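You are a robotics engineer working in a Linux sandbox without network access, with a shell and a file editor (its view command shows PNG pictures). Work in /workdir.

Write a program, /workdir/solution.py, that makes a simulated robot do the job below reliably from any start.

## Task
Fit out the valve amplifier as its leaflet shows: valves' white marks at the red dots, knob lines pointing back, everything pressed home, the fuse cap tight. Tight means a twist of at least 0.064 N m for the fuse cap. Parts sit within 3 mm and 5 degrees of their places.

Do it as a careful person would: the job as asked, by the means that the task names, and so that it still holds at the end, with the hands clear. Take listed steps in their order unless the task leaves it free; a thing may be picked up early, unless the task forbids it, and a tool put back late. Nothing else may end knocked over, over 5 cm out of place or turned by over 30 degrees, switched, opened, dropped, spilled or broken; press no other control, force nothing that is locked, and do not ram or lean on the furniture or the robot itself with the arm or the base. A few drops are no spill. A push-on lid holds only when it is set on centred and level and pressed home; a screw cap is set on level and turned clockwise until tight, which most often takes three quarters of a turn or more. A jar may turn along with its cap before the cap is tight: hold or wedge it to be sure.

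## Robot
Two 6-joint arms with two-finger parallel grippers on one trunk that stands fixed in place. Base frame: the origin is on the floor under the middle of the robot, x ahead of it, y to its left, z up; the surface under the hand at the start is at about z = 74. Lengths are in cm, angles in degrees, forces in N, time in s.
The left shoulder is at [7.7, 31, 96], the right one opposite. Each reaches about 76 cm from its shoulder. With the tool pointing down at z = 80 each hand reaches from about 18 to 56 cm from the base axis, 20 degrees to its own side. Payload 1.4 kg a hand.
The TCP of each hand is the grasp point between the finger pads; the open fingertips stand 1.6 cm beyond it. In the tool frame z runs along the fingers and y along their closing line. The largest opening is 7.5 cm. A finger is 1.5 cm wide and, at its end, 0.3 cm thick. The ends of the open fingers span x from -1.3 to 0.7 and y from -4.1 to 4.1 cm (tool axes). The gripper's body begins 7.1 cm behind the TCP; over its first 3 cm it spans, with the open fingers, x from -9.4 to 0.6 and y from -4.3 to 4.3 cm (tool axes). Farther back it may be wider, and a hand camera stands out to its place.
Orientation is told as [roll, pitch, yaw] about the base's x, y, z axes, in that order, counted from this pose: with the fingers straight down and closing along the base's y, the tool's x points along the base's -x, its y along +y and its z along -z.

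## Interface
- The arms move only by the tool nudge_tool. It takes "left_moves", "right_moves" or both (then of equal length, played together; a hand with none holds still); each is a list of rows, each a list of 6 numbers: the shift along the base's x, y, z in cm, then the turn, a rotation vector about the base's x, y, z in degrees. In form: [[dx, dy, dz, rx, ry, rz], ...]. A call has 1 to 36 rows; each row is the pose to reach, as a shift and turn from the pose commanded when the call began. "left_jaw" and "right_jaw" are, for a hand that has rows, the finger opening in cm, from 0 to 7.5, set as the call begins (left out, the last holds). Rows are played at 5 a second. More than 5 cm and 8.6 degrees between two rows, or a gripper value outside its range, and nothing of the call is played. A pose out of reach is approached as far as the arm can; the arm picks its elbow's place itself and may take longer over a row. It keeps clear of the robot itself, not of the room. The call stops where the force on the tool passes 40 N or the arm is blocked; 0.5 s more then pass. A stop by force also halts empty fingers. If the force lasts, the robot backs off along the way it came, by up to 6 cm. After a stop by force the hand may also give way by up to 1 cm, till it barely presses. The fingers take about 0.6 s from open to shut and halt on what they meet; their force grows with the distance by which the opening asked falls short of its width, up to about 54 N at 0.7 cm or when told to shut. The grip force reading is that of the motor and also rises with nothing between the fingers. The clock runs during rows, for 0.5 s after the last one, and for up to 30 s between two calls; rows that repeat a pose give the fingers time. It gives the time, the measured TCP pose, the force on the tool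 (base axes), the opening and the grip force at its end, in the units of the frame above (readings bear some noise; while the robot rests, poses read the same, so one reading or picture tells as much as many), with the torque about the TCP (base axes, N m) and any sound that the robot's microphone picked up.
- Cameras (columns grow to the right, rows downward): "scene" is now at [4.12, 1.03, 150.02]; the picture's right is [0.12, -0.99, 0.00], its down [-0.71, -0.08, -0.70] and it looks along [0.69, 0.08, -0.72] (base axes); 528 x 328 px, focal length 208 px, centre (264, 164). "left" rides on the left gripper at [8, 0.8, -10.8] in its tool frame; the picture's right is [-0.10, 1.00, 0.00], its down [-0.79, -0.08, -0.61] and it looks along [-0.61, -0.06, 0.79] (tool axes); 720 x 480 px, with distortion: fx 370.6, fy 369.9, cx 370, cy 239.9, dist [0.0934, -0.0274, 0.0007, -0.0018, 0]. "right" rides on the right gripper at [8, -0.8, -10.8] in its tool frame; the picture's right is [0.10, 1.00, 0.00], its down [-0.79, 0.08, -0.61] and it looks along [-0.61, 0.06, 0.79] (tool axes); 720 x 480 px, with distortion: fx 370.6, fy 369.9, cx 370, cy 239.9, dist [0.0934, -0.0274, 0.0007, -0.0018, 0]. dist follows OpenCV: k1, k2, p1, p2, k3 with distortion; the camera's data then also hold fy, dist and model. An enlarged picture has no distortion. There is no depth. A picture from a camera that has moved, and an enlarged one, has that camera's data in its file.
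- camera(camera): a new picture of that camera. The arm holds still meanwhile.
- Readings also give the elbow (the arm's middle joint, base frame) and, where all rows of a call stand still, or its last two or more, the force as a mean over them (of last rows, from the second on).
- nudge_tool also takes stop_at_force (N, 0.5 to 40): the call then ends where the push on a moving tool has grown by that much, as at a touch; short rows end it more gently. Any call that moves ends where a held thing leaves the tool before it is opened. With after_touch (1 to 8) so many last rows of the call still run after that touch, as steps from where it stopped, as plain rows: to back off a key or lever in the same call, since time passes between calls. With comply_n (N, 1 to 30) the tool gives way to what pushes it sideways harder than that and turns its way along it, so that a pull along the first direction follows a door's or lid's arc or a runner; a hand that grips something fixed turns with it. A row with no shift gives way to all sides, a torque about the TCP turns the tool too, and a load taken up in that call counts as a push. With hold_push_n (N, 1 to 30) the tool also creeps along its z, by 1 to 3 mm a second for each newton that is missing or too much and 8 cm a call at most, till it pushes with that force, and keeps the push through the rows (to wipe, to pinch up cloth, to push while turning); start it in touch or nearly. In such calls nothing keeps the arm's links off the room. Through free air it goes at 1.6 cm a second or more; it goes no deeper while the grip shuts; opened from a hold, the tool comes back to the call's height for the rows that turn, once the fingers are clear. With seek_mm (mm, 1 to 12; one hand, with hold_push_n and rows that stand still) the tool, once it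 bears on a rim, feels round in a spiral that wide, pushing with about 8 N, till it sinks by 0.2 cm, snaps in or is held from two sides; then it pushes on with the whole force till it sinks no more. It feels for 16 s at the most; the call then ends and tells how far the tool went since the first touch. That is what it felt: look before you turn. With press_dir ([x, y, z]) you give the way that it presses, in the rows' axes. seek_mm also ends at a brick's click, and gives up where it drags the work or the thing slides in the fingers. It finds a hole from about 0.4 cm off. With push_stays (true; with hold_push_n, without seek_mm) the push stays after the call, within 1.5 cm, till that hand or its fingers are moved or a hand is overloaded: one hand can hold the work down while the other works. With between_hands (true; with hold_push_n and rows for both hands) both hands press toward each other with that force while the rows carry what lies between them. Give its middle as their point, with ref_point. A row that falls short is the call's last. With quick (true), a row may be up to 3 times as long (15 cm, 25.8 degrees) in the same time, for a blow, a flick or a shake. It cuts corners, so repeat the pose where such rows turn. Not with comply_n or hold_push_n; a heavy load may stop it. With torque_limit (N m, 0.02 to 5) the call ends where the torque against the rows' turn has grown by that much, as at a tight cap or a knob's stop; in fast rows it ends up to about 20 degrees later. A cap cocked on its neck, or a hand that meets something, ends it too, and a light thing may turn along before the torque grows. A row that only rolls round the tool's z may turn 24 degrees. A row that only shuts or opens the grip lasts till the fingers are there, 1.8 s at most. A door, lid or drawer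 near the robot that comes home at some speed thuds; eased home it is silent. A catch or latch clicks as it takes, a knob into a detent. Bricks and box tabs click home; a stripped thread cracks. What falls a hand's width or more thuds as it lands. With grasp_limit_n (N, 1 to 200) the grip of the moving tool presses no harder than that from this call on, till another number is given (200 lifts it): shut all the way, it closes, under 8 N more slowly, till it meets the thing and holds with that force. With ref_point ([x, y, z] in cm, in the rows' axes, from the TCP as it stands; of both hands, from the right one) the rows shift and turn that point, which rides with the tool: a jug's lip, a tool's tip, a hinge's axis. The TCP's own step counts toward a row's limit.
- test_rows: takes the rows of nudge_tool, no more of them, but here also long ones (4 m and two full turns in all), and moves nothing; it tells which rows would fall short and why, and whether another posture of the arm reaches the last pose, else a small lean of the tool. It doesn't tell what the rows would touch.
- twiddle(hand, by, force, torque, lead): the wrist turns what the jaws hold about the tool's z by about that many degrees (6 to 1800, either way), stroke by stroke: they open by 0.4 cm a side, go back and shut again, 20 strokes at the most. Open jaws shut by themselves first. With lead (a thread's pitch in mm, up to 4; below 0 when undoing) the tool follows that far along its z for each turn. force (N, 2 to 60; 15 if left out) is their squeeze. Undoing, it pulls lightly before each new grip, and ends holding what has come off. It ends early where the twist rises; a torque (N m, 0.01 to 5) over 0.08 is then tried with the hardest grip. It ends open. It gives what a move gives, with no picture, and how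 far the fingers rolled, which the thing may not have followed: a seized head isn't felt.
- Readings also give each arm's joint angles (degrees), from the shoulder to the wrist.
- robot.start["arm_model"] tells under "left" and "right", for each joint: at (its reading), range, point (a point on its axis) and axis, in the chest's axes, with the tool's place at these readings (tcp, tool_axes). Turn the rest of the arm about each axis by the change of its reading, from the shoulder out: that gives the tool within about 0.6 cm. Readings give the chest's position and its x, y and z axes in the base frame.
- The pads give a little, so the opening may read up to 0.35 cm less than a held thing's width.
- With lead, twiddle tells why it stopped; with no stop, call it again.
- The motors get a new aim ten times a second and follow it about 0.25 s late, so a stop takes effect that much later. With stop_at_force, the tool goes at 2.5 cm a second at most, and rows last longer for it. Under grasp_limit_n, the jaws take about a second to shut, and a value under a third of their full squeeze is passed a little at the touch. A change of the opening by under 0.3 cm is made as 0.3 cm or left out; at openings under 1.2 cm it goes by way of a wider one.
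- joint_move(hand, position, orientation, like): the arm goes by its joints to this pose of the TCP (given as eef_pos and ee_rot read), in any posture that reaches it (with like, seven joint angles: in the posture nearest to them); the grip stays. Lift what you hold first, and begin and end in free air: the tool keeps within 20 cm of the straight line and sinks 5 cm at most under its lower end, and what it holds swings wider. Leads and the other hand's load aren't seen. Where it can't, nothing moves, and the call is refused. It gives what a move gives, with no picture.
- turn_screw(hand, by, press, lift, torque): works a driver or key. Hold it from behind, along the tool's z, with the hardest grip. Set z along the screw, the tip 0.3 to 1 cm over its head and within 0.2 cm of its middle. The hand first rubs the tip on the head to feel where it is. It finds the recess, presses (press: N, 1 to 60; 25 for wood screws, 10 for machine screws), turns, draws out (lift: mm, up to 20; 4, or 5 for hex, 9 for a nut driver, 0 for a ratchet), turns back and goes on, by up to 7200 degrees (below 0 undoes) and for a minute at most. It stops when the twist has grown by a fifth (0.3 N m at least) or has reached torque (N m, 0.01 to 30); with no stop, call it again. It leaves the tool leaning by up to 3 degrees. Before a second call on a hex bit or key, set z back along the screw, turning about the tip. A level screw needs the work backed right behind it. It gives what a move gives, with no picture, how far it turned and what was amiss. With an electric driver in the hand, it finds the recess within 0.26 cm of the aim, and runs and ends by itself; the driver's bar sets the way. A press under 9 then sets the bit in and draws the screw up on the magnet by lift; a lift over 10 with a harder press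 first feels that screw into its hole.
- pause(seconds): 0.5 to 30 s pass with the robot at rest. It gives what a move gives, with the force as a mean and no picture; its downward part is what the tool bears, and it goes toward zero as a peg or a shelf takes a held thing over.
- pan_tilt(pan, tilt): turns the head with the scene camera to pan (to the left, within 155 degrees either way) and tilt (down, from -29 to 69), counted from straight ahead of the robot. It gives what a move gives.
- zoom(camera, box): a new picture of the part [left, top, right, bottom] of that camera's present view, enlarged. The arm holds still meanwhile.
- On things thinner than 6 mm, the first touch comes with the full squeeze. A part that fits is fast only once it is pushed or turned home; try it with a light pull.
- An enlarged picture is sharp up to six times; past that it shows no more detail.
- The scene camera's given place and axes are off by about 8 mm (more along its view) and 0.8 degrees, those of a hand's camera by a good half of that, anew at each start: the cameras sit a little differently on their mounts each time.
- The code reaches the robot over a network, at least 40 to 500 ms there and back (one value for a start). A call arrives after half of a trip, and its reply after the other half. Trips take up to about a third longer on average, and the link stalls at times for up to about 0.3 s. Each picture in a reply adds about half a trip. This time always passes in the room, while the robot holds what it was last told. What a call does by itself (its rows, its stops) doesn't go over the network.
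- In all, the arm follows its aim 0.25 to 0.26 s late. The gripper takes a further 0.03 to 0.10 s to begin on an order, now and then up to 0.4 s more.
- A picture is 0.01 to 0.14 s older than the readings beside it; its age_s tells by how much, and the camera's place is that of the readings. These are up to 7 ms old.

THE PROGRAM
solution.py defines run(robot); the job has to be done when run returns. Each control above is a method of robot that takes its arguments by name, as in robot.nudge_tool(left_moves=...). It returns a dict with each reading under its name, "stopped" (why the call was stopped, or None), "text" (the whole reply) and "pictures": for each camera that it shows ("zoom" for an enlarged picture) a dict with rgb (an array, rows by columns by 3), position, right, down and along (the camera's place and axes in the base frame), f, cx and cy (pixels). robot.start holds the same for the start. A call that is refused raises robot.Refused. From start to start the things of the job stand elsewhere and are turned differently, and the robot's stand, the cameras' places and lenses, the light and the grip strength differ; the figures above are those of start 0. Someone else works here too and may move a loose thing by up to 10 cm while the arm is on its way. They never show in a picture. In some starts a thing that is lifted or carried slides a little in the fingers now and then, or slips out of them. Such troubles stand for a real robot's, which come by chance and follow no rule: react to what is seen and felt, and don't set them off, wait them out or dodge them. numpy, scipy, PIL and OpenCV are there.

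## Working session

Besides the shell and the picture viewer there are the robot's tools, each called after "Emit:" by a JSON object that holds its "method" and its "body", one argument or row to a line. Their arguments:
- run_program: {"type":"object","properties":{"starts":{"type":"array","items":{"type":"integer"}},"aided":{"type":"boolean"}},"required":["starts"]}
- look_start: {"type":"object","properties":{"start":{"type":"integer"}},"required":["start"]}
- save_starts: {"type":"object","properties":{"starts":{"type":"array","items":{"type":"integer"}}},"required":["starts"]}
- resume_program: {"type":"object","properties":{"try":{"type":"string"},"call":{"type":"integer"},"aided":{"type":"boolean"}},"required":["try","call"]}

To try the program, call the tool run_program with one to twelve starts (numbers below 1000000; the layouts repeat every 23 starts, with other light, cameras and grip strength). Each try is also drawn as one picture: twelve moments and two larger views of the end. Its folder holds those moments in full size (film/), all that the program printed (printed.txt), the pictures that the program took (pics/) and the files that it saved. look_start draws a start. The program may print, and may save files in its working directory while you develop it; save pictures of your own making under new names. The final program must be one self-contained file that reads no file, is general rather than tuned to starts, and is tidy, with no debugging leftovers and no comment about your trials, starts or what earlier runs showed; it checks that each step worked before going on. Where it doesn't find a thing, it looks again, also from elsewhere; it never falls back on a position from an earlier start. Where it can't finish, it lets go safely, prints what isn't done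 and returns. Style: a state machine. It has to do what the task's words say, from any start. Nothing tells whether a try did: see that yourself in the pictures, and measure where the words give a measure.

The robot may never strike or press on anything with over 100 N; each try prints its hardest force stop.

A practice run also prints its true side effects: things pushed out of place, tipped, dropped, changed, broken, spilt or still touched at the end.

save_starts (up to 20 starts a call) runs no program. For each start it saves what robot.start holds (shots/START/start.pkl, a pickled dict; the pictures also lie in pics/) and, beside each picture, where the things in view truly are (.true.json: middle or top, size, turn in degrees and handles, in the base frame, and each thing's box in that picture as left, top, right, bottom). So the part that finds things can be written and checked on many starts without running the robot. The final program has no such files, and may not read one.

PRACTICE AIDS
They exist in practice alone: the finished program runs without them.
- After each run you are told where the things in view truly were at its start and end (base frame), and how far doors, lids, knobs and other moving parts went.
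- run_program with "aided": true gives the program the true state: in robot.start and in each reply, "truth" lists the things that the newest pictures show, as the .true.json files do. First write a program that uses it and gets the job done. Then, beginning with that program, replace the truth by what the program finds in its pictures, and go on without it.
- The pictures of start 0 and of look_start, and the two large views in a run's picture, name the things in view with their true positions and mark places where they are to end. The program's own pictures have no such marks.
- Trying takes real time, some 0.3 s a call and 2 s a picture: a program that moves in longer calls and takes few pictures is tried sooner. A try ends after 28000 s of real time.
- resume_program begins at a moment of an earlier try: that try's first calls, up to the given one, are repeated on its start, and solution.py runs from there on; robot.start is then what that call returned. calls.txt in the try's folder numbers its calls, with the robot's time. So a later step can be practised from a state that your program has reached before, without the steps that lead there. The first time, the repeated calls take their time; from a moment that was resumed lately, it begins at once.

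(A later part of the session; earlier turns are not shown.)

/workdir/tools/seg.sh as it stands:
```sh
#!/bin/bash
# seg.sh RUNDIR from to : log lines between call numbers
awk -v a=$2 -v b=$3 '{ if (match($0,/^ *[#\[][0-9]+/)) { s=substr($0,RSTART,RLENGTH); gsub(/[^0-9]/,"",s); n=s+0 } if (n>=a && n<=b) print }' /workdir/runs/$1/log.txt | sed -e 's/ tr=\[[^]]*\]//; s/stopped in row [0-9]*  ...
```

```bash
cd /workdir && W=200 tools/seg.sh 049_start114 262 330
```

```text
 #262 nudge5 off=[12.36 12.63 -0.7 0.22 1.06 8.96] Fz=-2 Mz=-0.02 o=3.9/34.0 T(66.1, 23.5, 83.3)/27/1 
[262] carry shield 
 #263 nudge9 off=[-0.27 0.12 11.02 0.55 1.35 -0.17] Fz=2 Mz=-0.02 o=3.9/34.0 T(53.5, 10.9, 95.0)/18/2 
 #264 sight output R 0.76/114 dtool=[-0.08 0.13 0.03 0.26 0.1 -0.02] at=[52.86 0.07 80.9 ] 1 d=[0. 0. 0. 0.] T(53.8, -1.1, 84.9)/0/0 off=[-0.36 0.29 11.06 0.82 1.44 -0.19] 0.2s
 #264 sight output L 0.78/95 dtool=[ 0. 0.04 0.04 0.18 -0.07 -0.11] at=[52.81 5.87 80.9 ] 1 d=[0. 0. 0. 0.] T(53.8, 4.7, 84.9)/0/0 off=[-0.35 0.35 11.1 1. 1.37 -0.3 ] 0.0s
 #264 slid shield 0.82/161 dheld=[0. 0. 0. 0. 0. 0.] off=[-0.35 0.35 11.1 1. 1.37 -0.3 ] 0.0s
 #265 held shield 0.92/68 dheld=[-0.03 0.01 0.02 0.06 0.41 -0. ] off=[-0.38 0.36 11.12 1.06 1.78 -0.3 ] 0.0s
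[265] align shield 
 #266 nudge3 off=[-0.2 0.07 9.69 0.33 0.39 -0.01] Fz=1 Mz=0.0 o=3.9/33.9 T(53.6, 10.7, 93.6)/18/0 
 #267 nudge1 off=[-0.04 0.03 9.72 0.27 0.1 -0.01] Fz=0 Mz=0.02 o=3.9/33.7 T(53.7, 10.7, 93.6)/18/0 
 #268 nudge1 off=[ 0.22 -0.08 9.85 0.07 -0.47 0.02] Fz=0 Mz=-0.03 o=3.9/33.8 T(53.9, 10.6, 93.7)/18/1 
 #269 nudge1 off=[ 0.06 0.04 9.75 0.23 -0.1 0.09] Fz=1 Mz=0.0 o=3.9/34.0 T(53.8, 10.7, 93.7)/18/1 
 #270 sight output R 0.77/122 dtool=[-0.03 -0.09 0.05 -0.19 0. -0.12] at=[52.86 0.07 80.9 ] 1 d=[0. 0. 0. 0.] T(53.8, -1.1, 84.9)/0/0 off=[ 0.04 -0.08 9.8 0.03 -0.09 -0.03] 0.2s
 #270 sight output L 0.73/102 dtool=[-0.03 0.02 -0.01 0.03 0.06 0.04] at=[52.81 5.87 80.9 ] 1 d=[0. 0. 0. 0.] T(53.8, 4.7, 84.9)/0/0 off=[-0. -0.06 9.79 0.06 -0.04 0.01] 0.2s
 #270 slid shield 0.82/160 dheld=[0. 0. 0. 0. 0. 0.] off=[-0. -0.06 9.79 0.06 -0.04 0.01] 0.0s
 #271 held shield 0.92/68 dheld=[ 0. 0. 0. 0.02 -0.06 0. ] off=[ 0. -0.05 9.79 0.08 -0.1 0.01] 0.0s
[271] insert shield 
 #272 nudge7 off=[-0.21 0.17 8.47 0.68 1.3 0.08] Fz=-0 Mz=0.01 o=3.9/34.1 T(53.7, 10.7, 92.4)/18/1 
 #273 height 8.51 read 8.47 at 1.25 N T(53.7, 10.7, 92.4)/18/1
[273] align shield 
 #274 nudge10 off=[-0.22 -0.15 2.22 0.22 0.65 -0.14] Fz=1 Mz=-0.02 o=3.9/33.7 T(53.6, 10.7, 86.2)/18/0 
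 #275 nudge1 off=[ 0.03 -0. 2.36 0.21 0.25 0.23] Fz=1 Mz=0.03 o=3.9/33.7 T(53.8, 10.6, 86.3)/18/0 
 #276 sight amplifier 0.85/23 dtool=[ 0.06 -0.13 -0.04 -0.18 -0.03 -0.04] off=[ 0.1 -0.16 2.31 0.03 0.22 0.18] 0.0s
 #276 sight rectifier 0.68/108 dtool=[-0.02 0.05 -0.07 0.19 0.07 0.07] at=[52.92 -5.72 80.9 ] 1 d=[0. 0. 0. 0.] T(53.8, -6.9, 84.6)/0/0 off=[ 0.06 -0.09 2.24 0.23 0.29 0.25] 0.2s
 #276 sight output R 0.66/403 dtool=[-0.02 -0.01 0.01 -0.01 0.01 -0. ] at=[52.86 0.07 80.9 ] 1 d=[0. 0. 0. 0.] T(53.8, -1.1, 84.9)/0/0 off=[ 0.05 -0.1 2.25 0.22 0.3 0.25] 0.2s
 #276 sight output L 0.67/392 dtool=[-0.02 -0.02 -0.02 -0.02 0.05 -0.02] at=[52.81 5.87 80.9 ] 1 d=[0. 0. 0. 0.] T(53.8, 4.7, 84.9)/0/0 off=[ 0.02 -0.12 2.23 0.2 0.35 0.23] 0.2s
 #276 slid shield 0.85/159 dheld=[0. 0. 0. 0. 0. 0.] off=[ 0.02 -0.12 2.23 0.2 0.35 0.23] 0.0s
 #277 held shield 0.96/68 dheld=[-0. -0. 0.01 -0.1 -0.27 -0. ] off=[ 0.02 -0.12 2.25 0.1 0.08 0.23] 0.0s
 #278 nudge1 off=[ 0.1 -0.08 2.18 0.4 -0.29 0.26] Fz=0 Mz=-0.01 o=3.9/33.8 T(53.9, 10.8, 86.2)/18/1 
 #279 nudge1 off=[-0.13 0.05 2.02 0.66 0.16 0.28] Fz=0 Mz=0.0 o=3.9/33.5 T(53.7, 10.9, 86.1)/19/1 
 #280 nudge1 off=[-0.03 0.03 2.03 0.54 -0.02 0.32] Fz=-0 Mz=-0.01 o=3.9/33.7 T(53.8, 10.8, 86.1)/19/1 
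 #281 sight amplifier 0.91/23 dtool=[ 0.07 0.01 0.08 -0.11 -0.15 0.08] off=[ 0.06 0.02 2.1 0.43 -0.16 0.4 ] 0.1s
 #281 sight rectifier 0.65/97 dtool=[-0.03 0.04 -0.07 0.16 0.07 0.03] at=[52.92 -5.72 80.9 ] 1 d=[0. 0. 0. 0.] T(53.8, -6.9, 84.6)/0/0 off=[ 0.02 0.09 2.04 0.58 -0.1 0.43] 0.2s
 #281 sight output R 0.58/401 dtool=[-0.02 -0.02 0.01 -0.03 0.03 -0. ] at=[52.86 0.07 80.9 ] 4 d=[0. 0. 0. 3.06] T(53.8, -1.1, 84.9)/0/0 off=[ 0. 0.06 2.05 0.55 -0.07 0.43] 0.2s
 #281 sight output L 0.66/392 dtool=[-0.02 0.01 -0.01 0.02 0.03 -0.02] at=[52.81 5.87 80.9 ] 1 d=[0. 0. 0. 0.] T(53.8, 4.7, 84.9)/0/0 off=[-0.02 0.08 2.04 0.58 -0.04 0.41] 0.2s
 #282 nudge1 off=[-0.11 -0.04 2.01 0.52 0.07 0.05] Fz=-1 Mz=0.01 o=3.9/33.0 T(53.7, 10.8, 86.0)/18/0 
 #283 nudge1 off=[-0.03 0.07 2.04 0.58 -0.04 0.21] Fz=-0 Mz=0.02 o=3.9/33.6 T(53.8, 10.8, 86.0)/18/1 
 #284 nudge1 off=[-0.05 -0.09 2.05 0.28 0.02 -0.05] Fz=-0 Mz=0.05 o=3.9/34.1 T(53.8, 10.7, 86.1)/18/0 
 #285 sight amplifier 0.88/24 dtool=[ 0.05 -0.03 0.06 -0.13 -0.09 -0.02] off=[ 0.01 -0.14 2.11 0.15 -0.06 -0.06] 0.1s
 #285 sight rectifier 0.63/118 dtool=[-0.02 0.05 -0.07 0.17 0.07 0.06] at=[52.92 -5.72 80.9 ] 1 d=[0. 0. 0. 0.] T(53.8, -6.9, 84.6)/0/0 off=[-0.02 -0.06 2.04 0.32 0. -0. ] 0.2s
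 #285 sight output R 0.61/401 dtool=[-0.02 -0.03 0.01 -0.04 0.02 -0.02] at=[52.86 0.07 80.9 ] 4 d=[0. 0. 0. 0.] T(53.8, -1.1, 84.9)/0/0 off=[-0.04 -0.09 2.05 0.28 0.03 -0.02] 0.2s
 #285 sight output L 0.68/392 dtool=[-0.01 0.01 -0.01 0.02 0.04 0. ] at=[52.81 5.87 80.9 ] 1 d=[0. 0. 0. 0.] T(53.8, 4.7, 84.9)/0/0 off=[-0.06 -0.08 2.04 0.3 0.06 -0.02] 0.2s
 #286 nudge1 off=[ 0.17 -0.06 2.13 0.34 -0.46 0.11] Fz=-1 Mz=0.03 o=3.9/33.7 T(53.9, 10.7, 86.1)/18/1 
 #287 nudge1 off=[-0.17 0.14 1.96 0.66 0.29 0.14] Fz=-0 Mz=-0.02 o=3.9/33.8 T(53.6, 10.8, 86.0)/18/1 
 #288 nudge1 off=[-0.19 0.05 1.99 0.59 0.3 0.07] Fz=-0 Mz=-0.01 o=3.9/33.8 T(53.7, 10.8, 86.0)/18/1 
 #289 sight amplifier 0.47/25 dtool=[ 0. 0. 0. -0. -0. -0.] off=[-0.19 0.05 1.99 0.58 0.3 0.07] 0.1s
 #289 sight rectifier 0.67/119 dtool=[ 0.02 0.03 0.01 0.05 -0.04 0.08] at=[52.92 -5.72 80.9 ] 1 d=[0. 0. 0. 0.] T(53.8, -6.9, 84.6)/0/0 off=[-0.16 0.08 2. 0.64 0.26 0.16] 0.2s
 #289 sight output R 0.63/401 dtool=[-0.01 -0.04 0.02 -0.06 -0. -0.01] at=[52.86 0.07 80.9 ] 4 d=[0. 0. 0. 0.] T(53.8, -1.1, 84.9)/0/0 off=[-0.17 0.04 2.02 0.58 0.26 0.14] 0.2s
 #289 sight output L 0.64/393 dtool=[-0.01 0.01 -0.01 0.02 0.03 -0.01] at=[52.81 5.87 80.9 ] 1 d=[0. 0. 0. 0.] T(53.8, 4.7, 84.9)/0/0 off=[-0.19 0.05 2. 0.6 0.29 0.13] 0.2s
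 #290 nudge1 off=[ 0.01 -0.06 2.07 0.44 -0.09 0.17] Fz=-0 Mz=-0.02 o=3.9/33.9 T(53.8, 10.7, 86.1)/18/0 
 #291 sight amplifier 0.96/23 dtool=[ 0.04 -0.01 0.07 -0.07 -0.08 -0.05] off=[ 0.07 -0.08 2.15 0.37 -0.17 0.12] 0.1s
 #291 sight rectifier 0.69/110 dtool=[-0.02 0.04 -0.06 0.14 0.06 0.03] at=[52.92 -5.72 80.9 ] 1 d=[0. 0. 0. 0.] T(53.8, -6.9, 84.6)/0/0 off=[ 0.03 -0.02 2.09 0.51 -0.11 0.15] 0.1s
 #291 sight output R 0.61/404 dtool=[-0.02 -0.03 0. -0.04 0.02 -0.03] at=[52.86 0.07 80.9 ] 4 d=[0. 0. 0. 0.] T(53.8, -1.1, 84.9)/0/0 off=[ 0.01 -0.05 2.09 0.47 -0.08 0.11] 0.2s
 #291 sight output L 0.64/393 dtool=[-0.01 0.01 -0.02 0.02 0.04 -0.02] at=[52.81 5.87 80.9 ] 1 d=[0. 0. 0. 0.] T(53.8, 4.7, 84.9)/0/0 off=[-0. -0.04 2.07 0.49 -0.05 0.09] 0.2s
[291] insert shield 
 #292 nudge6 off=[ 0.17 -0.06 1.62 0.49 -0.05 0.09] Fz=2 Mz=0.02 o=3.9/34.2 T(54.0, 10.6, 85.7)/18/0 
 #293 nudge7 off=[ 0.29 -0.13 1.52 0.68 0.11 0.12] Fz=3 Mz=0.05 o=3.87/33.4 T(54.1, 10.6, 85.7)/19/1 
 #294 height 1.49 read 1.52 at 3.0 N T(54.1, 10.6, 85.7)/19/1
[294] press shield 
 #295 nudge6 off=[ 0.79 -0.22 1.38 0.53 -1.19 -0.45] Fz=4 Mz=0.02 o=3.9/33.7 T(54.3, 10.5, 85.6)/18/4 the arm was blocked
 #296 joint0 off=[ 0.82 -0.24 1.47 0.5 -1.28 -0.44] Fz=1 Mz=0.0 o=3.9/33.9 T(54.3, 10.5, 85.6)/18/4 
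 #297 nudge2 off=[ 0.82 -0.21 1.47 0.5 -1.28 -0.44] Fz=0 Mz=0.03 o=3.9/33.2 T(54.3, 10.5, 85.6)/18/4 
 #298 nudge2 off=[ 0.82 -0.21 1.47 0.5 -1.28 -0.44] Fz=-0 Mz=0.0 o=3.9/33.9 T(54.3, 10.5, 85.6)/18/4 
 #299 sight amplifier 0.43/23 dtool=[ 0. -0. 0. -0. -0. 0.] off=[ 0.82 -0.21 1.47 0.5 -1.29 -0.44] 0.1s
 #299 sight output R 0.59/404 dtool=[-0.01 -0.05 0.02 -0.08 0. -0.05] at=[52.86 0.07 80.9 ] 4 d=[0. 0. 0. 0.] T(53.8, -1.1, 84.9)/0/0 off=[ 0.81 -0.27 1.5 0.42 -1.28 -0.49] 0.2s
 #299 sight output L 0.62/398 dtool=[-0.01 0. -0. -0. 0.02 0.03] at=[52.81 5.87 80.9 ] 1 d=[0. 0. 0. 0.] T(53.8, 4.7, 84.9)/0/0 off=[ 0.79 -0.27 1.49 0.41 -1.26 -0.46] 0.2s
 #299 slid shield 0.90/103 dheld=[-0.68 0.21 -0.16 1.58 5.04 0.01] off=[ 0.11 -0.05 1.32 2.01 3.77 -0.41] 1.1s
 #300 held shield 0.96/66 dheld=[ 0.01 -0.01 0.27 -0.01 0.04 0. ] off=[ 0.14 -0.06 1.59 2.01 3.82 -0.41] 0.0s
 #301 nudge6 off=[ 0.67 -0.21 1.57 0.31 -1.15 -0.55] Fz=3 Mz=-0.05 o=3.9/33.8 T(54.3, 10.6, 85.7)/18/1 the arm was blocked
 #302 joint0 off=[ 0.73 -0.17 1.66 0.36 -1.26 -0.38] Fz=0 Mz=0.0 o=3.9/33.5 T(54.3, 10.6, 85.7)/18/1 
 #303 nudge2 off=[ 0.72 -0.2 1.66 0.36 -1.26 -0.38] Fz=0 Mz=-0.01 o=3.9/33.6 T(54.3, 10.6, 85.7)/18/1 
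 #304 nudge2 off=[ 0.72 -0.2 1.66 0.36 -1.26 -0.38] Fz=-0 Mz=-0.02 o=3.9/33.5 T(54.3, 10.6, 85.7)/18/1 
 #305 sight amplifier 0.84/19 dtool=[ 0.02 -0.03 0.04 -0.11 -0.05 0.04] off=[ 0.74 -0.24 1.69 0.25 -1.32 -0.34] 0.0s
 #305 sight output R 0.59/404 dtool=[-0.04 0.02 -0.06 0.07 0.09 0.01] at=[52.86 0.07 80.9 ] 4 d=[0. 0. 0. 0.] T(53.8, -1.1, 84.9)/0/0 off=[ 0.69 -0.21 1.64 0.31 -1.22 -0.33] 0.2s
 #305 sight output L 0.60/401 dtool=[-0.01 0.02 -0.02 0.04 0.03 -0.02] at=[52.81 5.87 80.9 ] 1 d=[0. 0. 0. 0.] T(53.8, 4.7, 84.9)/0/0 off=[ 0.67 -0.19 1.62 0.36 -1.19 -0.35] 0.2s
 #305 slid shield 0.92/100 dheld=[0. 0. 0. 0. 0. 0.] off=[ 0.67 -0.19 1.62 0.36 -1.19 -0.35] 0.0s
 #306 held shield 0.97/63 dheld=[-0.38 0.06 0.05 0.46 2.99 -0.01] off=[ 0.29 -0.13 1.67 0.82 1.8 -0.35] 0.0s
 #307 nudge8 off=[ 0.82 -0.25 1.45 -0.4 -1.43 -0.45] Fz=2 Mz=0.01 o=3.9/34.0 T(54.3, 10.6, 85.7)/18/2 the arm was blocked
 #308 joint0 off=[ 0.79 -0.29 1.61 -0.26 -1.36 -0.4 ] Fz=-0 Mz=-0.05 o=3.9/33.2 T(54.3, 10.6, 85.7)/18/3 
 #309 nudge2 off=[ 0.72 -0.25 1.56 -0.21 -1.16 -0.4 ] Fz=-1 Mz=0.0 o=3.9/33.7 T(54.2, 10.6, 85.7)/18/3 
 #310 nudge2 off=[ 0.72 -0.23 1.56 -0.21 -1.16 -0.4 ] Fz=-0 Mz=-0.01 o=3.9/33.8 T(54.2, 10.6, 85.6)/18/3 
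 #311 sight amplifier 0.50/18 dtool=[ 0. 0. 0. -0. -0. -0.] off=[ 0.72 -0.23 1.56 -0.22 -1.17 -0.4 ] 0.1s
 #311 sight output R 0.57/388 dtool=[ 0. 0.03 0.01 0.02 -0.02 0.06] at=[52.86 0.07 80.9 ] 4 d=[0. 0. 0. 0.] T(53.8, -1.1, 84.9)/0/0 off=[ 0.73 -0.2 1.58 -0.19 -1.19 -0.34] 0.2s
 #311 sight output L 0.59/401 dtool=[-0.01 -0.01 -0.01 0.01 0.01 -0.06] at=[52.81 5.87 80.9 ] 1 d=[0. 0. 0. 0.] T(53.8, 4.7, 84.9)/0/0 off=[ 0.72 -0.2 1.56 -0.18 -1.18 -0.4 ] 0.2s
 #311 slid shield 0.84/94 dheld=[0. 0. 0. 0. 0. 0.] off=[ 0.72 -0.2 1.56 -0.18 -1.18 -0.4 ] 0.0s
 #312 held shield 0.93/60 dheld=[-0.59 0.1 0.1 0.76 4.59 -0.01] off=[ 0.13 -0.1 1.65 0.59 3.41 -0.41] 0.0s
 #313 nudge7 off=[ 0.47 -0.2 1.6 -0.4 -1.31 -0.44] Fz=2 Mz=-0.01 o=3.9/34.5 T(54.1, 10.7, 85.7)/18/1 the arm was blocked
 #314 joint0 off=[ 0.47 -0.2 1.72 -0.33 -1.22 -0.46] Fz=-1 Mz=-0.02 o=3.9/33.4 T(54.1, 10.7, 85.7)/18/0 
 #315 nudge2 off=[ 0.46 -0.14 1.69 -0.25 -1.13 -0.37] Fz=-1 Mz=-0.01 o=3.9/34.2 T(54.1, 10.7, 85.7)/18/0 
 #316 nudge2 off=[ 0.47 -0.12 1.69 -0.25 -1.13 -0.28] Fz=-0 Mz=-0.02 o=3.9/33.8 T(54.1, 10.7, 85.7)/18/0 
 #317 sight amplifier 0.60/15 dtool=[ 0.01 0.01 -0.04 0.11 0.02 -0.03] off=[ 0.48 -0.1 1.66 -0.14 -1.12 -0.3 ] 0.1s
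 #317 sight output R 0.58/367 dtool=[-0.03 0.02 0.03 -0.05 0.02 0.12] at=[52.86 0.07 80.9 ] 4 d=[0. 0. 0. 0.] T(53.8, -1.1, 84.9)/0/0 off=[ 0.45 -0.09 1.69 -0.19 -1.1 -0.18] 0.2s
 #317 sight output L 0.61/412 dtool=[ 0. -0.03 -0. -0.02 -0.01 -0.09] at=[52.81 5.87 80.9 ] 1 d=[0. 0. 0. 0.] T(53.8, 4.7, 84.9)/0/0 off=[ 0.45 -0.12 1.69 -0.22 -1.11 -0.27] 0.2s
 #317 slid shield 0.93/92 dheld=[0. 0. 0. 0. 0. 0.] off=[ 0.45 -0.12 1.69 -0.22 -1.11 -0.27] 0.0s
 #318 held shield 0.90/60 dheld=[-0.22 0.04 0.1 0.3 1.76 -0. ] off=[ 0.23 -0.09 1.78 0.09 0.65 -0.27] 0.0s
 #319 nudge10 off=[-0.86 0.15 -0.21 0.55 2.28 -0.8 ] Fz=1 Mz=-0.01 o=3.93/35.1 T(53.6, 10.8, 84.6)/19/3 the arm was blocked
 #320 joint0 off=[-0.88 0.23 -0.51 0.7 2.96 -0.8 ] Fz=-1 Mz=0.0 o=3.87/33.5 T(53.6, 10.8, 84.2)/19/3 
 #321 nudge2 off=[-0.86 0.28 -0.54 0.76 2.95 -0.72] Fz=-0 Mz=-0.01 o=3.87/34.1 T(53.6, 10.8, 84.2)/19/3 
 #322 nudge2 off=[-0.87 0.25 -0.55 0.76 2.95 -0.72] Fz=-0 Mz=-0.01 o=3.87/33.5 T(53.6, 10.8, 84.2)/19/3 
 #323 sight amplifier 0.51/35 dtool=[ 0.01 -0.06 -0. -0.17 0.02 -0.13] off=[-0.87 0.17 -0.55 0.59 2.97 -0.85] 0.2s
 #323 sight rectifier 0.75/127 dtool=[-0.01 0.04 -0.04 0.11 0.04 0.07] at=[52.92 -5.72 80.9 ] 1 d=[0. 0. 0. 0.] T(53.8, -6.9, 84.6)/0/0 off=[-0.89 0.22 -0.58 0.7 3.01 -0.78] 0.2s
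 #323 sight output R 0.64/411 dtool=[-0. -0.03 0.03 -0.04 -0.03 -0.03] at=[52.86 0.07 80.9 ] 4 d=[0. 0. 0. 0.] T(53.8, -1.1, 84.9)/0/0 off=[-0.89 0.19 -0.56 0.66 2.98 -0.8 ] 0.2s
 #323 sight output L 0.68/350 dtool=[-0.03 0.05 -0.01 0.06 0.04 0.09] at=[52.81 5.87 80.9 ] 1 d=[0. 0. 0. 0.] T(53.8, 4.7, 84.9)/0/0 off=[-0.92 0.25 -0.57 0.72 3.03 -0.71] 0.2s
 #323 slid shield 0.96/79 dheld=[ 0.83 -0.17 0.74 -1.05 -5.24 0. ] off=[-0.05 0.07 0.12 -0.37 -2.2 -0.72] 1.0s
 #324 held shield 0.95/79 dheld=[ 0.04 -0.01 0.03 -0.11 -0.51 -0. ] off=[-0.01 0.05 0.15 -0.48 -2.71 -0.72] 0.0s
 #325 nudge9 off=[ 0.1 0.02 -0.31 -0.32 -1.43 -0.47] Fz=5 Mz=0.06 o=3.9/33.5 T(53.8, 10.8, 84.0)/19/0 the arm was blocked heard: snap
 #326 joint0 off=[ 0.11 -0. -0.16 -0.29 -1.34 -0.47] Fz=1 Mz=-0.01 o=3.87/33.5 T(53.8, 10.8, 84.0)/19/0 
 #327 nudge2 off=[ 0.09 -0.03 -0.15 -0.3 -1.34 -0.57] Fz=0 Mz=-0.03 o=3.87/33.8 T(53.8, 10.8, 84.0)/19/0 
 #328 nudge2 off=[ 0.1 -0. -0.15 -0.29 -1.34 -0.47] Fz=0 Mz=-0.02 o=3.87/33.0 T(53.8, 10.8, 84.0)/19/0 
[328] release shield 
 #329 nudge4 off=[ 0.08 -0.04 -0.15 -0.3 -1.34 -0.57] Fz=-0 Mz=-0.05 o=4.89/0.1 T(53.8, 10.8, 84.0)/19/0 
 #330 nudge7 p=[52.47 12.01 90.52] Fz=-1 Mz=-0.02 o=4.89/0.1 T(53.8, 10.8, 84.0)/19/0 
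[330] check shield 
```

```bash
cd /workdir && W=200 tools/seg.sh 049_start112 225 275 | grep -n -i -A60 "carry shield" | head -70
```

```text
42:[255] carry shield 
43- #256 nudge9 off=[-0.14 0.02 11.54 0.5 1.25 -0.41] Fz=0 Mz=-0.05 o=4.0/38.6 T(53.8, 11.0, 95.6)/8/1 
44- #257 sight output R 0.79/119 dtool=[-0.05 0.24 -0.02 0.48 0.08 0.13] at=[53.6 -2.44 80.9 ] -0 d=[0. 0. 0. 0.] T(53.8, -1.1, 84.9)/0/0 off=[-0.2 0.32 11.52 0.97 1.34 -0.28] 0.2s
45- #257 sight output L 0.75/99 dtool=[-0.03 0.02 0.04 0.03 0.01 -0. ] at=[53.65 3.36 80.9 ] -0 d=[0. 0. 0. 0.] T(53.8, 4.7, 84.9)/0/0 off=[-0.23 0.34 11.56 1.01 1.35 -0.28] 0.0s
46- #257 slid shield 0.70/178 dheld=[0. 0. 0. 0. 0. 0.] off=[-0.23 0.34 11.56 1.01 1.35 -0.28] 1.2s
47- #258 held shield 0.88/77 dheld=[0.09 0.02 0.06 0.39 0.2 0.01] off=[-0.14 0.36 11.62 1.4 1.55 -0.28] 0.0s
48-[258] align shield 
49- #259 nudge3 off=[-0.18 -0.13 9.99 0.25 0.54 -0.34] Fz=1 Mz=-0.03 o=4.0/38.8 T(53.6, 10.7, 93.9)/7/0 
50- #260 nudge1 off=[ 0.08 -0.15 9.59 0.1 0.13 0.3 ] Fz=2 Mz=-0.07 o=4.0/38.7 T(53.9, 10.7, 93.6)/8/0 
51- #261 nudge1 off=[-0.18 0.21 9.17 0.72 0.67 0.34] Fz=-0 Mz=0.03 o=4.0/38.8 T(53.6, 10.9, 93.2)/8/0 
52- #262 nudge1 off=[-0.23 -0.02 9.26 0.32 0.62 0.02] Fz=-2 Mz=0.0 o=4.0/39.5 T(53.6, 10.7, 93.2)/8/0 
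53- #263 sight rectifier 0.57/129 dtool=[-0.02 0.06 -0.01 0.14 -0. 0. ] at=[53.56 -8.24 80.9 ] -0 d=[0. 0. 0. 0.] T(53.8, -6.9, 84.6)/0/0 off=[-0.25 0.05 9.25 0.46 0.61 0.03] 0.2s
54- #263 sight output R 0.60/208 dtool=[-0.03 0.03 0.01 0.05 0.05 0.01] at=[53.6 -2.44 80.9 ] -0 d=[0. 0. 0. 0.] T(53.8, -1.1, 84.9)/0/0 off=[-0.29 0.09 9.27 0.51 0.66 0.04] 0.2s
55- #263 sight output L 0.71/136 dtool=[-0.07 -0.07 -0.01 -0.18 0.15 0.14] at=[53.65 3.36 80.9 ] -0 d=[0. 0. 0. 0.] T(53.8, 4.7, 84.9)/0/0 off=[-0.37 -0.01 9.25 0.33 0.81 0.18] 0.2s
56- #263 slid shield 0.79/178 dheld=[0. 0. 0. 0. 0. 0.] off=[-0.37 -0.01 9.25 0.33 0.81 0.18] 1.2s
57- #264 held shield 0.91/72 dheld=[-0.02 0.01 0.01 0.01 0.1 0. ] off=[-0.39 -0. 9.27 0.34 0.91 0.18] 0.0s
58- #265 nudge1 off=[-0.15 0.01 9.42 0.59 0.4 -0.07] Fz=-3 Mz=-0.04 o=4.0/39.2 T(53.7, 10.7, 93.4)/8/0 
59- #266 nudge1 off=[ 0.13 -0.01 9.52 0.52 -0.11 0.23] Fz=-0 Mz=-0.02 o=4.0/39.0 T(54.0, 10.7, 93.5)/8/1 
60- #267 nudge1 off=[-0.26 0.02 9.37 0.53 0.59 0.07] Fz=0 Mz=-0.04 o=4.0/39.2 T(53.7, 10.8, 93.3)/8/0 
61- #268 sight rectifier 0.57/114 dtool=[-0. 0.01 -0. -0.01 0.02 0.01] at=[53.56 -8.24 80.9 ] -0 d=[0. 0. 0. 0.] T(53.8, -6.9, 84.6)/0/0 off=[-0.26 0.03 9.37 0.52 0.61 0.08] 0.2s
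62- #268 sight output R 0.67/198 dtool=[ 0.01 0.04 0.02 0.04 -0.01 0.01] at=[53.6 -2.44 80.9 ] -0 d=[0. 0. 0. 0.] T(53.8, -1.1, 84.9)/0/0 off=[-0.25 0.07 9.39 0.55 0.6 0.08] 0.2s
63- #268 sight output L 0.81/124 dtool=[-0.02 -0.01 0.02 -0.04 0.02 0.03] at=[53.65 3.36 80.9 ] -0 d=[0. 0. 0. 0.] T(53.8, 4.7, 84.9)/0/0 off=[-0.27 0.05 9.41 0.52 0.63 0.11] 0.0s
64- #269 nudge1 off=[ 0.1 -0.1 9.59 0.26 -0.15 0.18] Fz=0 Mz=-0.03 o=4.0/38.7 T(54.0, 10.6, 93.5)/8/1 
65- #270 nudge1 off=[0.09 0.13 9.49 0.36 0.04 0.35] Fz=-2 Mz=0.0 o=4.0/38.7 T(53.9, 10.7, 93.4)/8/1 
66- #271 nudge1 off=[-0.17 -0.07 9.4 0.34 0.44 0.08] Fz=-1 Mz=-0.03 o=4.0/39.1 T(53.8, 10.7, 93.4)/8/0 
67- #272 sight rectifier 0.61/112 dtool=[-0.02 0. -0.01 -0.01 0.04 -0.06] at=[53.56 -8.24 80.9 ] -0 d=[0. 0. 0. 0.] T(53.8, -6.9, 84.6)/0/0 off=[-0.19 -0.08 9.39 0.32 0.48 0.02] 0.2s
68- #272 sight output R 0.67/190 dtool=[ 0.01 0.03 0.02 0.03 -0.02 0.01] at=[53.6 -2.44 80.9 ] -0 d=[0. 0. 0. 0.] T(53.8, -1.1, 84.9)/0/0 off=[-0.18 -0.04 9.41 0.35 0.47 0.03] 0.2s
69- #272 sight output L 0.81/121 dtool=[ 0. -0.02 0.02 -0.04 -0.01 -0. ] at=[53.65 3.36 80.9 ] -0 d=[0. 0. 0. 0.] T(53.8, 4.7, 84.9)/0/0 off=[-0.17 -0.07 9.43 0.32 0.46 0.03] 0.0s
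70- #273 nudge1 off=[-0.05 0.07 9.49 0.52 0.22 0.32] Fz=0 Mz=-0.05 o=4.0/39.2 T(53.8, 10.7, 93.4)/8/1 
71- #274 nudge1 off=[-0.08 0.01 9.48 0.23 0.38 -0.03] Fz=-1 Mz=0.02 o=4.0/39.1 T(53.8, 10.6, 93.4)/8/0 
72- #275 nudge1 off=[-0.04 0.02 9.5 0.37 0.25 0.09] Fz=-1 Mz=0.05 o=4.0/39.1 T(53.8, 10.7, 93.4)/8/1 
```

```bash
cd /workdir && cat tools/ins.py; for r in runs/04[4-9]_*; do echo == $r; grep -A400 "carry shield" $r/log.txt | awk '/release shield/{exit} {print}' | grep -B1 -A7 "insert shield" | grep -E "nudge|height|held|sight amp" | sed -e 's/ tr=\[[^]]*\]//; s/ t=[0-9]*//; s/  */ /g; s/dtool=\[[^]]*\]//; s/dheld=\[[^]]*\]//;s/Mz=[^T]*//' | grep -E "off=\[[^ ]* ?[^ ]+ [^ ]+ [0-2]\.|height [0-2]\." | cut -c1-130 | head -8; done
```

```text
import sys,re,glob
for r in sys.argv[1].split(','):
  for d in sorted(glob.glob('/workdir/runs/%s_start*'%r)):
    L=open(d+'/log.txt').read().split('\n'); i=0
    for i,l in enumerate(L):
        m=re.match(r'\[(\d+)\] insert (.*?) t=',l)
        if not m or not re.search(sys.argv[2],m[2]): continue
        def off(s):
            o=re.findall(r'off=\[([^]]*)\]',s); return [float(x) for x in o[-1].split()] if o else None
        def tilt(s):
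            t=re.search(r'T\(.*?\)/\S+?/(\d+)',s); return t[1] if t else '?'
        o=off(L[i-1]); pt=[tilt(x) for x in L[max(0,i-8):i] if tilt(x)!='?']
        out='%s %4s %-9s (%+.2f %+.2f r%+.1f %+.1f %+.1f) t%s:'%(d[-11:].replace('start',''),m[1],m[2],o[0],o[1],o[3],o[4],o[5],pt[-1] if pt else '?')
        k=i+1; npress=0
        while k<len(L) and not L[k].startswith('['):
            if 'nudge' in L[k]: o=off(L[k]); out+=' %.2f/t%s'%(o[2],tilt(L[k]))
            k+=1
        nxt=L[k].split()[1] if k<len(L) and L[k] else ''; out+=' >'+nxt
        if nxt=='press':
            k+=1
            while k<len(L) and not L[k].startswith('['):
                f=re.search(r'Fz=(-?\d+)',L[k])
                if f and int(f[1])>12: out+=' %sN'%f[1]
                if 'snap' in L[k]: out+=' snap t'+tilt(L[k])
                k+=1
        print(out)
== runs/044_start105
 #255 nudge6 off=[-0.31 0.15 8.45 0.53 2.85 -0.07] Fz=-1 T(30.3, 45.7, 92.5)/17/3 
 #257 nudge10 off=[0.02 0.05 2.38 0.2 0.75 0.15] Fz=1 T(30.5, 45.8, 86.4)/17/1 
 #258 nudge1 off=[ 0.13 -0.11 2.29 -0.07 0.54 0.13] Fz=1 T(30.6, 45.8, 86.3)/17/1 
 #259 nudge1 off=[0.16 0.07 2.23 0.3 0.45 0.09] Fz=-0 T(30.6, 45.8, 86.3)/17/1 
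 #260 nudge1 off=[ 0.14 -0.1 2.23 0.03 0.44 -0.13] Fz=0 T(30.6, 45.8, 86.3)/17/1 
 #266 sight amplifier 0.76/34  off=[ 0.1 -0.1 2.21 -0.09 0.69 -0.02] 0.0s
 #267 nudge7 off=[-0.14 0. 1.09 0.53 2.4 0.05] Fz=0 T(30.5, 45.7, 85.1)/17/2 
 #268 height 1.12 read 1.09 at 1.25 N T(30.5, 45.7, 85.1)/17/2
== runs/044_start106
 #251 nudge10 off=[-0.04 -0.06 2.26 -0.55 0.31 0.24] Fz=0 T(45.8, -30.4, 86.3)/258/1 
 #252 nudge1 off=[-0.03 0.01 2.21 -0.49 0.19 -0.11] Fz=-1 T(45.9, -30.4, 86.3)/258/1 
 #253 nudge1 off=[ 0.09 0.2 2.24 -0.22 0.01 -0.07] Fz=1 T(46.0, -30.4, 86.3)/258/0 
 #254 nudge1 off=[-0.05 -0.24 2. -0.75 0.38 -0.25] Fz=-2 T(45.6, -30.4, 86.0)/258/1 
 #265 sight amplifier 0.93/29  off=[ 0.08 0.06 2.13 -0.37 -0.11 -0.12] 0.0s
 #266 nudge6 off=[-0.09 -0.11 1.02 -1.28 0.74 -0. ] Fz=0 T(45.7, -30.4, 85.0)/258/2 
 #267 height 1.05 read 1.02 at 1.25 N T(45.7, -30.4, 85.0)/258/2
 #270 nudge2 off=[-0.16 -0.08 0. -0.38 0.53 0.14] Fz=-1 T(45.7, -30.4, 84.0)/257/0 
== runs/044_start80
 #273 nudge10 off=[-0.03 -0.07 2.39 -0.43 0.5 0.01] Fz=1 T(45.7, -30.3, 86.4)/-49/0 
 #274 nudge1 off=[ 0.08 0.17 2.38 0.05 0.39 -0.05] Fz=0 T(45.9, -30.2, 86.4)/-49/0 
 #275 nudge1 off=[-0.06 -0.03 2.25 -0.26 0.6 0.02] Fz=-0 T(45.7, -30.2, 86.3)/-49/0 
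 #276 nudge1 off=[ 0.04 0.08 2.3 -0.12 0.29 -0.26] Fz=0 T(45.8, -30.3, 86.3)/-49/0 
 #280 sight amplifier 0.93/14  off=[-0.01 0.09 2.3 0.04 0.09 -0.03] 0.0s
 #281 nudge7 off=[-0.23 -0.07 1.12 -1.07 0.92 -0.06] Fz=0 T(45.7, -30.4, 85.1)/-49/1 
 #282 height 0.96 read 1.12 at 1.25 N T(45.7, -30.4, 85.1)/-49/1
 #284 nudge7 off=[-0.78 -0.06 0.26 -0.16 1.69 0.04] Fz=1 T(45.4, -30.2, 84.2)/-47/5 
== runs/044_start97
 #233 held shield 0.99/69   off=[-0.01 0.02 9.53 0.28 0.07 0.2 ] 0.0s
 #238 nudge6 off=[-0.21 0.15 8.51 0.83 1.17 0.27] Fz=0 T(53.6, 10.8, 92.5)/20/1 
 #240 nudge11 off=[-0.15 0.08 2.22 0.31 0.58 -0.07] Fz=1 T(53.6, 10.7, 86.2)/19/1 
 #241 nudge1 off=[-0.02 -0.03 2.24 0.17 0.3 -0.14] Fz=1 T(53.8, 10.6, 86.2)/19/0 
 #242 sight amplifier 0.70/25  off=[-0.36 -0.2 2.12 -0.08 0.86 -0.48] 0.2s
 #242 slid shield 0.90/159   off=[-0.36 -0.2 2.12 -0.08 0.86 -0.48] 0.0s
 #249 sight amplifier 0.71/24  off=[ 0.05 -0.03 2.26 0.06 -0.1 -0.1 ] 0.1s
 #250 nudge7 off=[-0.14 -0. 1.22 0.49 0.82 -0.19] Fz=2 T(53.8, 10.7, 85.2)/20/1 
== runs/045_start100
 #247 held shield 0.97/64   off=[-0.03 -0.04 9.65 0.15 -0.01 -0.06] 0.1s
 #252 nudge7 off=[-0.11 0.02 8.43 0.65 1.13 0.01] Fz=-1 T(53.7, 10.6, 92.5)/6/1 
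 #254 nudge10 off=[-0.22 -0. 2.33 0.06 0.75 -0.14] Fz=1 T(53.6, 10.5, 86.4)/6/1 
 #255 nudge1 off=[ 0.06 -0.07 2.24 0.02 -0.05 0.11] Fz=0 T(53.7, 10.5, 86.3)/10/0 
 #256 sight amplifier 0.47/22  off=[ 0.06 -0.07 2.24 0.03 -0.05 0.11] 0.2s
 #256 slid shield 0.98/148   off=[ 0.06 -0.07 2.24 0.03 -0.05 0.11] 0.0s
 #263 sight amplifier 0.65/17  off=[ 0.02 -0.04 2.29 -0.07 -0.5 -0.25] 0.2s
 #264 nudge7 off=[-0.16 0.01 1.61 0.11 0.18 -0.07] Fz=3 T(53.8, 10.5, 85.7)/10/0 
== runs/045_start101
 #252 nudge7 off=[-0.32 0.13 8.33 0.92 1.69 0.05] Fz=0 T(53.6, 11.0, 92.4)/10/2 
 #254 nudge10 off=[-0.18 0.04 2.31 0.11 0.65 0.01] Fz=1 T(53.6, 10.9, 86.3)/10/0 
 #255 nudge1 off=[-0.03 0.01 2.2 0.04 0.36 0.01] Fz=-0 T(53.7, 10.8, 86.2)/10/0 
 #256 nudge1 off=[ 0.1 -0.04 2.27 -0.1 0.08 0.04] Fz=0 T(53.8, 10.8, 86.3)/10/1 
 #257 sight amplifier 0.70/28  off=[ 0.07 -0.06 2.32 -0.11 0.1 -0.11] 0.3s
 #258 held shield 0.97/71   off=[ 0.09 -0.06 2.33 -0.25 -0.52 -0.11] 0.0s
 #259 nudge7 off=[-0.07 -0.11 1.14 0.16 0.21 -0.22] Fz=0 T(53.7, 10.8, 85.1)/10/0 
 #260 height 1.13 read 1.14 at 1.25 N T(53.7, 10.8, 85.1)/10/0
== runs/045_start104
 #236 nudge7 off=[-0.23 0.14 8.31 0.75 1.43 -0.13] Fz=-1 T(53.6, 11.1, 92.3)/-14/1 
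 #238 nudge10 off=[-0.16 0.09 2.31 0.27 0.7 -0.07] Fz=2 T(53.5, 11.0, 86.3)/-14/0 
 #239 nudge1 off=[ 0.1 0.02 2.26 0. 0.14 -0.1 ] Fz=-1 T(53.7, 10.9, 86.2)/-14/1 
 #240 sight amplifier 0.75/25  off=[ 0.02 0.14 2.32 0.23 0.18 -0.22] 0.3s
 #240 slid shield 0.92/154   off=[ 0.02 0.14 2.32 0.23 0.18 -0.22] 0.0s
 #257 sight amplifier 0.71/24  off=[ 0.19 -0.13 2.24 -0.56 -0.37 -0.13] 0.2s
 #258 nudge7 off=[-0.11 -0.08 0.97 -0.01 0.84 -0.18] Fz=0 T(53.7, 10.8, 84.9)/-14/0 
 #259 height 1.00 read 0.97 at 1.25 N T(53.7, 10.8, 84.9)/-14/0
== runs/045_start107
 #254 nudge6 off=[-0.27 0.12 8.39 0.55 1.66 -0.06] Fz=1 T(53.6, 11.0, 92.4)/-12/2 
 #256 nudge10 off=[-0.18 0.1 2.19 0.29 0.59 -0.02] Fz=2 T(53.6, 11.0, 86.3)/-12/1 
 #257 nudge1 off=[0. 0.05 2.27 0.15 0.21 0.11] Fz=0 T(53.7, 11.0, 86.3)/-12/0 
 #258 nudge1 off=[ 0.22 -0.14 2.36 -0.24 -0.33 0.03] Fz=-0 T(53.9, 10.8, 86.4)/-12/0 
 #259 nudge1 off=[ 0.11 0.01 2.3 -0.03 0.04 0.07] Fz=1 T(53.8, 10.9, 86.3)/-12/0 
 #265 sight amplifier 0.88/22  off=[ 0.14 -0. 2.42 -0.19 -0.32 0.14] 0.0s
 #266 nudge7 off=[-0.05 0.06 1.2 0.12 0.64 0.08] Fz=0 T(53.8, 10.8, 85.2)/-12/0 
 #267 height 1.25 read 1.20 at 1.25 N T(53.8, 10.8, 85.2)/-12/0
== runs/045_start108
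 #263 nudge7 off=[-0.4 0.29 8.16 1.02 2.2 0.12] Fz=-3 T(53.6, 11.0, 92.1)/22/2 
 #265 nudge10 off=[-0.11 -0.12 2.3 0.26 0.64 -0.17] Fz=1 T(53.8, 10.8, 86.2)/21/1 
 #266 nudge1 off=[ 0.07 -0.02 2.09 0.18 0.25 0.03] Fz=1 T(53.9, 10.8, 86.0)/21/0 
 #267 sight amplifier 0.80/29  off=[ 0.05 -0.04 2.06 0.03 0.35 -0.04] 0.0s
 #267 slid shield 0.97/179   off=[ 0.05 -0.04 2.06 0.03 0.35 -0.04] 0.0s
 #268 held shield 0.97/72   off=[ 0.06 -0.05 2.07 -0.09 0.12 -0.05] 0.0s
 #269 nudge6 off=[-0.09 -0.04 1.23 0.19 0.68 -0.04] Fz=1 T(53.8, 10.8, 85.2)/22/1 
 #270 height 1.28 read 1.23 at 1.25 N T(53.8, 10.8, 85.2)/22/1
== runs/045_start98
 #249 nudge1 off=[-0.01 -0.04 9.67 0.19 0.42 0.11] Fz=0 T(53.7, 10.7, 93.6)/37/1 
 #254 nudge7 off=[-0.14 -0.14 8.42 0.45 1.49 -0.11] Fz=-2 T(53.7, 10.6, 92.4)/37/2 
 #256 nudge10 off=[-0.07 0.14 2.3 0.39 0.69 0.13] Fz=1 T(53.7, 10.7, 86.3)/37/1 
 #257 nudge1 off=[ 0.11 -0.03 2.2 -0.01 0.25 0.09] Fz=0 T(53.9, 10.6, 86.1)/37/0 
 #258 nudge1 off=[ 0.02 0.01 2.13 0.02 0.45 -0. ] Fz=0 T(53.8, 10.6, 86.1)/37/0 
 #259 sight amplifier 0.79/29  off=[-0.02 -0.25 2.08 -0.22 0.52 -0.21] 0.3s
 #263 sight amplifier 0.81/27  off=[ 0.01 -0.01 2.08 0.35 0.11 0.05] 0.0s
 #264 nudge6 off=[-0.15 0.08 1.06 0.59 0.98 0.13] Fz=-0 T(53.7, 10.8, 85.1)/37/0 
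== runs/046_start98
== runs/047_start100
== runs/048_start107
== runs/049_start100
 #219 held shield 0.93/63   off=[-0.05 -0.01 9.55 0.05 0.26 0.02] 0.0s
 #220 nudge6 off=[-0.34 0.04 8.25 0.67 1.88 -0.04] Fz=-1 T(53.7, 10.7, 92.1)/7/2 
 #222 nudge10 off=[-0.12 0.24 2.45 0.33 0.46 0.25] Fz=1 T(53.8, 10.8, 86.4)/7/0 
 #223 nudge1 off=[-0.05 0.05 1.82 0.25 0.47 -0.02] Fz=2 T(53.9, 10.7, 85.8)/6/0 
 #224 nudge1 off=[-0.05 0.05 1.94 0.16 0.49 -0.28] Fz=-2 T(53.8, 10.6, 85.8)/6/0 
 #225 nudge1 off=[-0.06 0.01 1.91 0.02 0.51 -0.21] Fz=-1 T(53.8, 10.6, 85.8)/6/0 
 #232 nudge6 off=[-0.19 0.12 1.12 0.5 0.73 0.06] Fz=-0 T(53.8, 10.8, 85.3)/7/1 
 #233 height 1.32 read 1.12 at 1.25 N T(53.8, 10.8, 85.3)/7/1
== runs/049_start102
 #282 held shield 0.95/70   off=[-0.02 -0. 9.67 0.33 0.44 -0.4 ] 0.0s
 #283 nudge7 off=[-0.26 0.05 8.44 0.86 2.77 -0.34] Fz=-0 T(30.4, 45.7, 92.4)/50/3 
 #285 nudge10 off=[-0.04 -0.09 2.3 -0.14 0.61 0.12] Fz=1 T(30.5, 45.6, 86.2)/51/1 
 #286 nudge1 off=[0.16 0.03 2.2 0.18 0.27 0.38] Fz=-0 T(30.6, 45.7, 86.1)/51/0 
 #287 nudge1 off=[-0.03 0.02 2.16 0.16 0.66 -0.26] Fz=0 T(30.4, 45.6, 86.1)/50/1 
 #288 nudge1 off=[ 0.05 -0.04 2.14 -0.06 0.49 -0.14] Fz=0 T(30.5, 45.6, 86.0)/50/0 
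 #302 nudge6 off=[-0.21 0.17 1.07 0.5 1.52 0.23] Fz=2 T(30.4, 45.7, 85.1)/50/1 
 #303 height 1.06 read 1.07 at 1.25 N T(30.4, 45.7, 85.1)/50/1
== runs/049_start109
 #307 nudge7 off=[-0.13 0.05 8.29 0.84 0.92 0.34] Fz=1 T(53.8, 10.7, 92.5)/-4/1 
 #309 nudge10 off=[-0.19 0.03 2.26 0.33 0.65 0.02] Fz=1 T(53.7, 10.7, 86.4)/-5/1 
 #310 nudge1 off=[-0.06 0.09 2.15 0.39 0.42 0.17] Fz=0 T(53.8, 10.7, 86.3)/-5/1 
 #311 nudge1 off=[ 0.25 -0.04 2.35 0.12 -0.23 0.2 ] Fz=1 T(54.1, 10.6, 86.5)/-5/0 
 #312 nudge1 off=[-0.04 -0.06 2.17 0.06 0.42 -0.11] Fz=-0 T(53.8, 10.6, 86.3)/-5/0 
 #319 nudge7 off=[-0.19 0.11 1.02 0.7 1.09 -0.14] Fz=2 T(53.8, 10.8, 85.2)/-4/1 
 #320 height 1.03 read 1.02 at 1.25 N T(53.8, 10.8, 85.2)/-4/1
 #321 nudge7 off=[-0.88 0.27 -0.43 0.71 1.39 -0.31] Fz=-0 T(53.5, 10.9, 84.2)/-4/4 stopped in row 7 (left hand): the arm was block
== runs/049_start110
 #257 nudge6 off=[-0.41 0.13 8.28 0.46 3.17 -0.03] Fz=-0 T(30.3, 45.7, 92.2)/73/3 
 #259 nudge10 off=[-0.04 0.03 2.33 0.27 0.76 0.24] Fz=1 T(30.5, 45.7, 86.3)/74/1 
 #260 nudge1 off=[ 0.14 -0.1 2.26 0.21 0.46 0.1 ] Fz=2 T(30.6, 45.8, 86.2)/74/0 
 #261 sight amplifier 0.78/28  off=[ 0.24 -0.16 2.25 0.08 0.32 0.2 ] 0.0s
 #262 held shield 0.99/71   off=[ 0.15 -0.07 2.2 0.22 0.44 0.25] 0.0s
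 #263 nudge7 off=[-0.27 0.04 1.02 0.65 2.26 0.12] Fz=-0 T(30.5, 45.7, 85.0)/74/2 
 #264 height 1.07 read 1.02 at 1.25 N T(30.5, 45.7, 85.0)/74/2
 #265 nudge4 off=[-1.66 0.29 -0.22 0.35 3.13 -0.24] Fz=16 T(30.1, 45.4, 84.2)/74/5 
== runs/049_start111
 #325 nudge6 off=[-0.12 -0.03 8.5 1.28 1.34 0.53] Fz=1 T(54.0, 10.5, 92.7)/-19/3 
 #327 nudge10 off=[-0.23 0.21 2.23 0.27 0.7 -0.13] Fz=1 T(53.8, 10.6, 86.4)/-20/2 
 #328 nudge1 off=[ 0.05 -0.05 2.24 -0.3 0.24 -0.25] Fz=1 T(54.0, 10.4, 86.4)/-20/1 
 #329 sight amplifier 0.38/48  off=[ 0.05 -0.05 2.24 -0.3 0.24 -0.25] 0.3s
 #329 slid shield 0.94/176   off=[ 0.05 -0.05 2.24 -0.3 0.24 -0.25] 0.0s
 #361 nudge6 off=[-0.29 0.04 8.4 1.22 1.6 0.14] Fz=0 T(53.8, 10.6, 92.5)/-20/2 
 #363 nudge10 off=[-0.13 -0. 2.35 0.12 0.73 0.06] Fz=1 T(53.9, 10.4, 86.5)/-20/1 
 #364 nudge1 off=[0.05 0.02 2.31 0.01 0.35 0.05] Fz=0 T(54.0, 10.4, 86.4)/-20/1 
== runs/049_start112
 #281 nudge10 off=[-0.01 0.09 2.26 0.26 0.69 0.06] Fz=1 T(53.9, 10.7, 86.2)/8/0 
 #282 nudge1 off=[ 0.06 -0.04 2.14 -0.08 0.44 -0.1 ] Fz=1 T(53.9, 10.6, 86.1)/8/1 
 #283 sight amplifier 0.64/27  off=[ 0.14 -0.19 2.09 -0.34 0.4 0.04] 0.2s
 #287 nudge6 off=[-0.2 0.06 1.3 0.43 0.55 -0.36] Fz=2 T(53.7, 10.8, 85.4)/7/0 
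 #288 nudge6 off=[-0.33 0.05 0.31 0.79 1.39 -0.37] Fz=0 T(53.7, 10.8, 84.4)/7/1 
 #289 height 0.29 read 0.31 at 3.0 N T(53.7, 10.8, 84.4)/7/1
 #290 nudge6 off=[-0.15 -0.09 -0.08 0.38 0.23 -0.16] Fz=4 T(53.8, 10.8, 84.0)/8/0 stopped in row 6 (left hand): the arm was blocke
 #292 nudge2 off=[-0.13 -0.06 0. 0.3 0.24 -0.12] Fz=-0 T(53.8, 10.8, 84.0)/8/0 
== runs/049_start113
 #283 nudge11 off=[-0.09 -0.02 2.25 -0.5 0.56 -0.14] Fz=1 T(45.7, -30.3, 86.2)/259/1 
 #284 nudge1 off=[-0.01 0.05 2.16 -0.31 0.38 -0.13] Fz=1 T(45.8, -30.3, 86.1)/259/1 
 #285 sight amplifier 0.92/12  off=[-0.02 0.05 2.16 -0.25 0.41 -0.23] 0.0s
 #294 nudge6 off=[-0.19 -0.03 1.14 -1.16 0.86 -0.11] Fz=-0 T(45.7, -30.4, 85.1)/259/2 
 #295 height 1.20 read 1.14 at 1.25 N T(45.7, -30.4, 85.1)/259/2
 #297 nudge8 off=[-0.41 0.09 -0.07 0.15 1.05 0.11] Fz=0 T(45.7, -30.4, 84.0)/258/0 
 #298 nudge2 off=[-0.31 0.07 -0.07 0.16 0.95 0.01] Fz=-0 T(45.7, -30.4, 84.0)/258/0 
== runs/049_start114
 #272 nudge7 off=[-0.21 0.17 8.47 0.68 1.3 0.08] Fz=-0 T(53.7, 10.7, 92.4)/18/1 
 #274 nudge10 off=[-0.22 -0.15 2.22 0.22 0.65 -0.14] Fz=1 T(53.6, 10.7, 86.2)/18/0 
 #275 nudge1 off=[ 0.03 -0. 2.36 0.21 0.25 0.23] Fz=1 T(53.8, 10.6, 86.3)/18/0 
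 #276 sight amplifier 0.85/23  off=[ 0.1 -0.16 2.31 0.03 0.22 0.18] 0.0s
 #292 nudge6 off=[ 0.17 -0.06 1.62 0.49 -0.05 0.09] Fz=2 T(54.0, 10.6, 85.7)/18/0 
 #293 nudge7 off=[ 0.29 -0.13 1.52 0.68 0.11 0.12] Fz=3 T(54.1, 10.6, 85.7)/19/1 
 #294 height 1.49 read 1.52 at 3.0 N T(54.1, 10.6, 85.7)/19/1
 #295 nudge6 off=[ 0.79 -0.22 1.38 0.53 -1.19 -0.45] Fz=4 T(54.3, 10.5, 85.6)/18/4 stopped in row 6 (left hand): the arm was block
```

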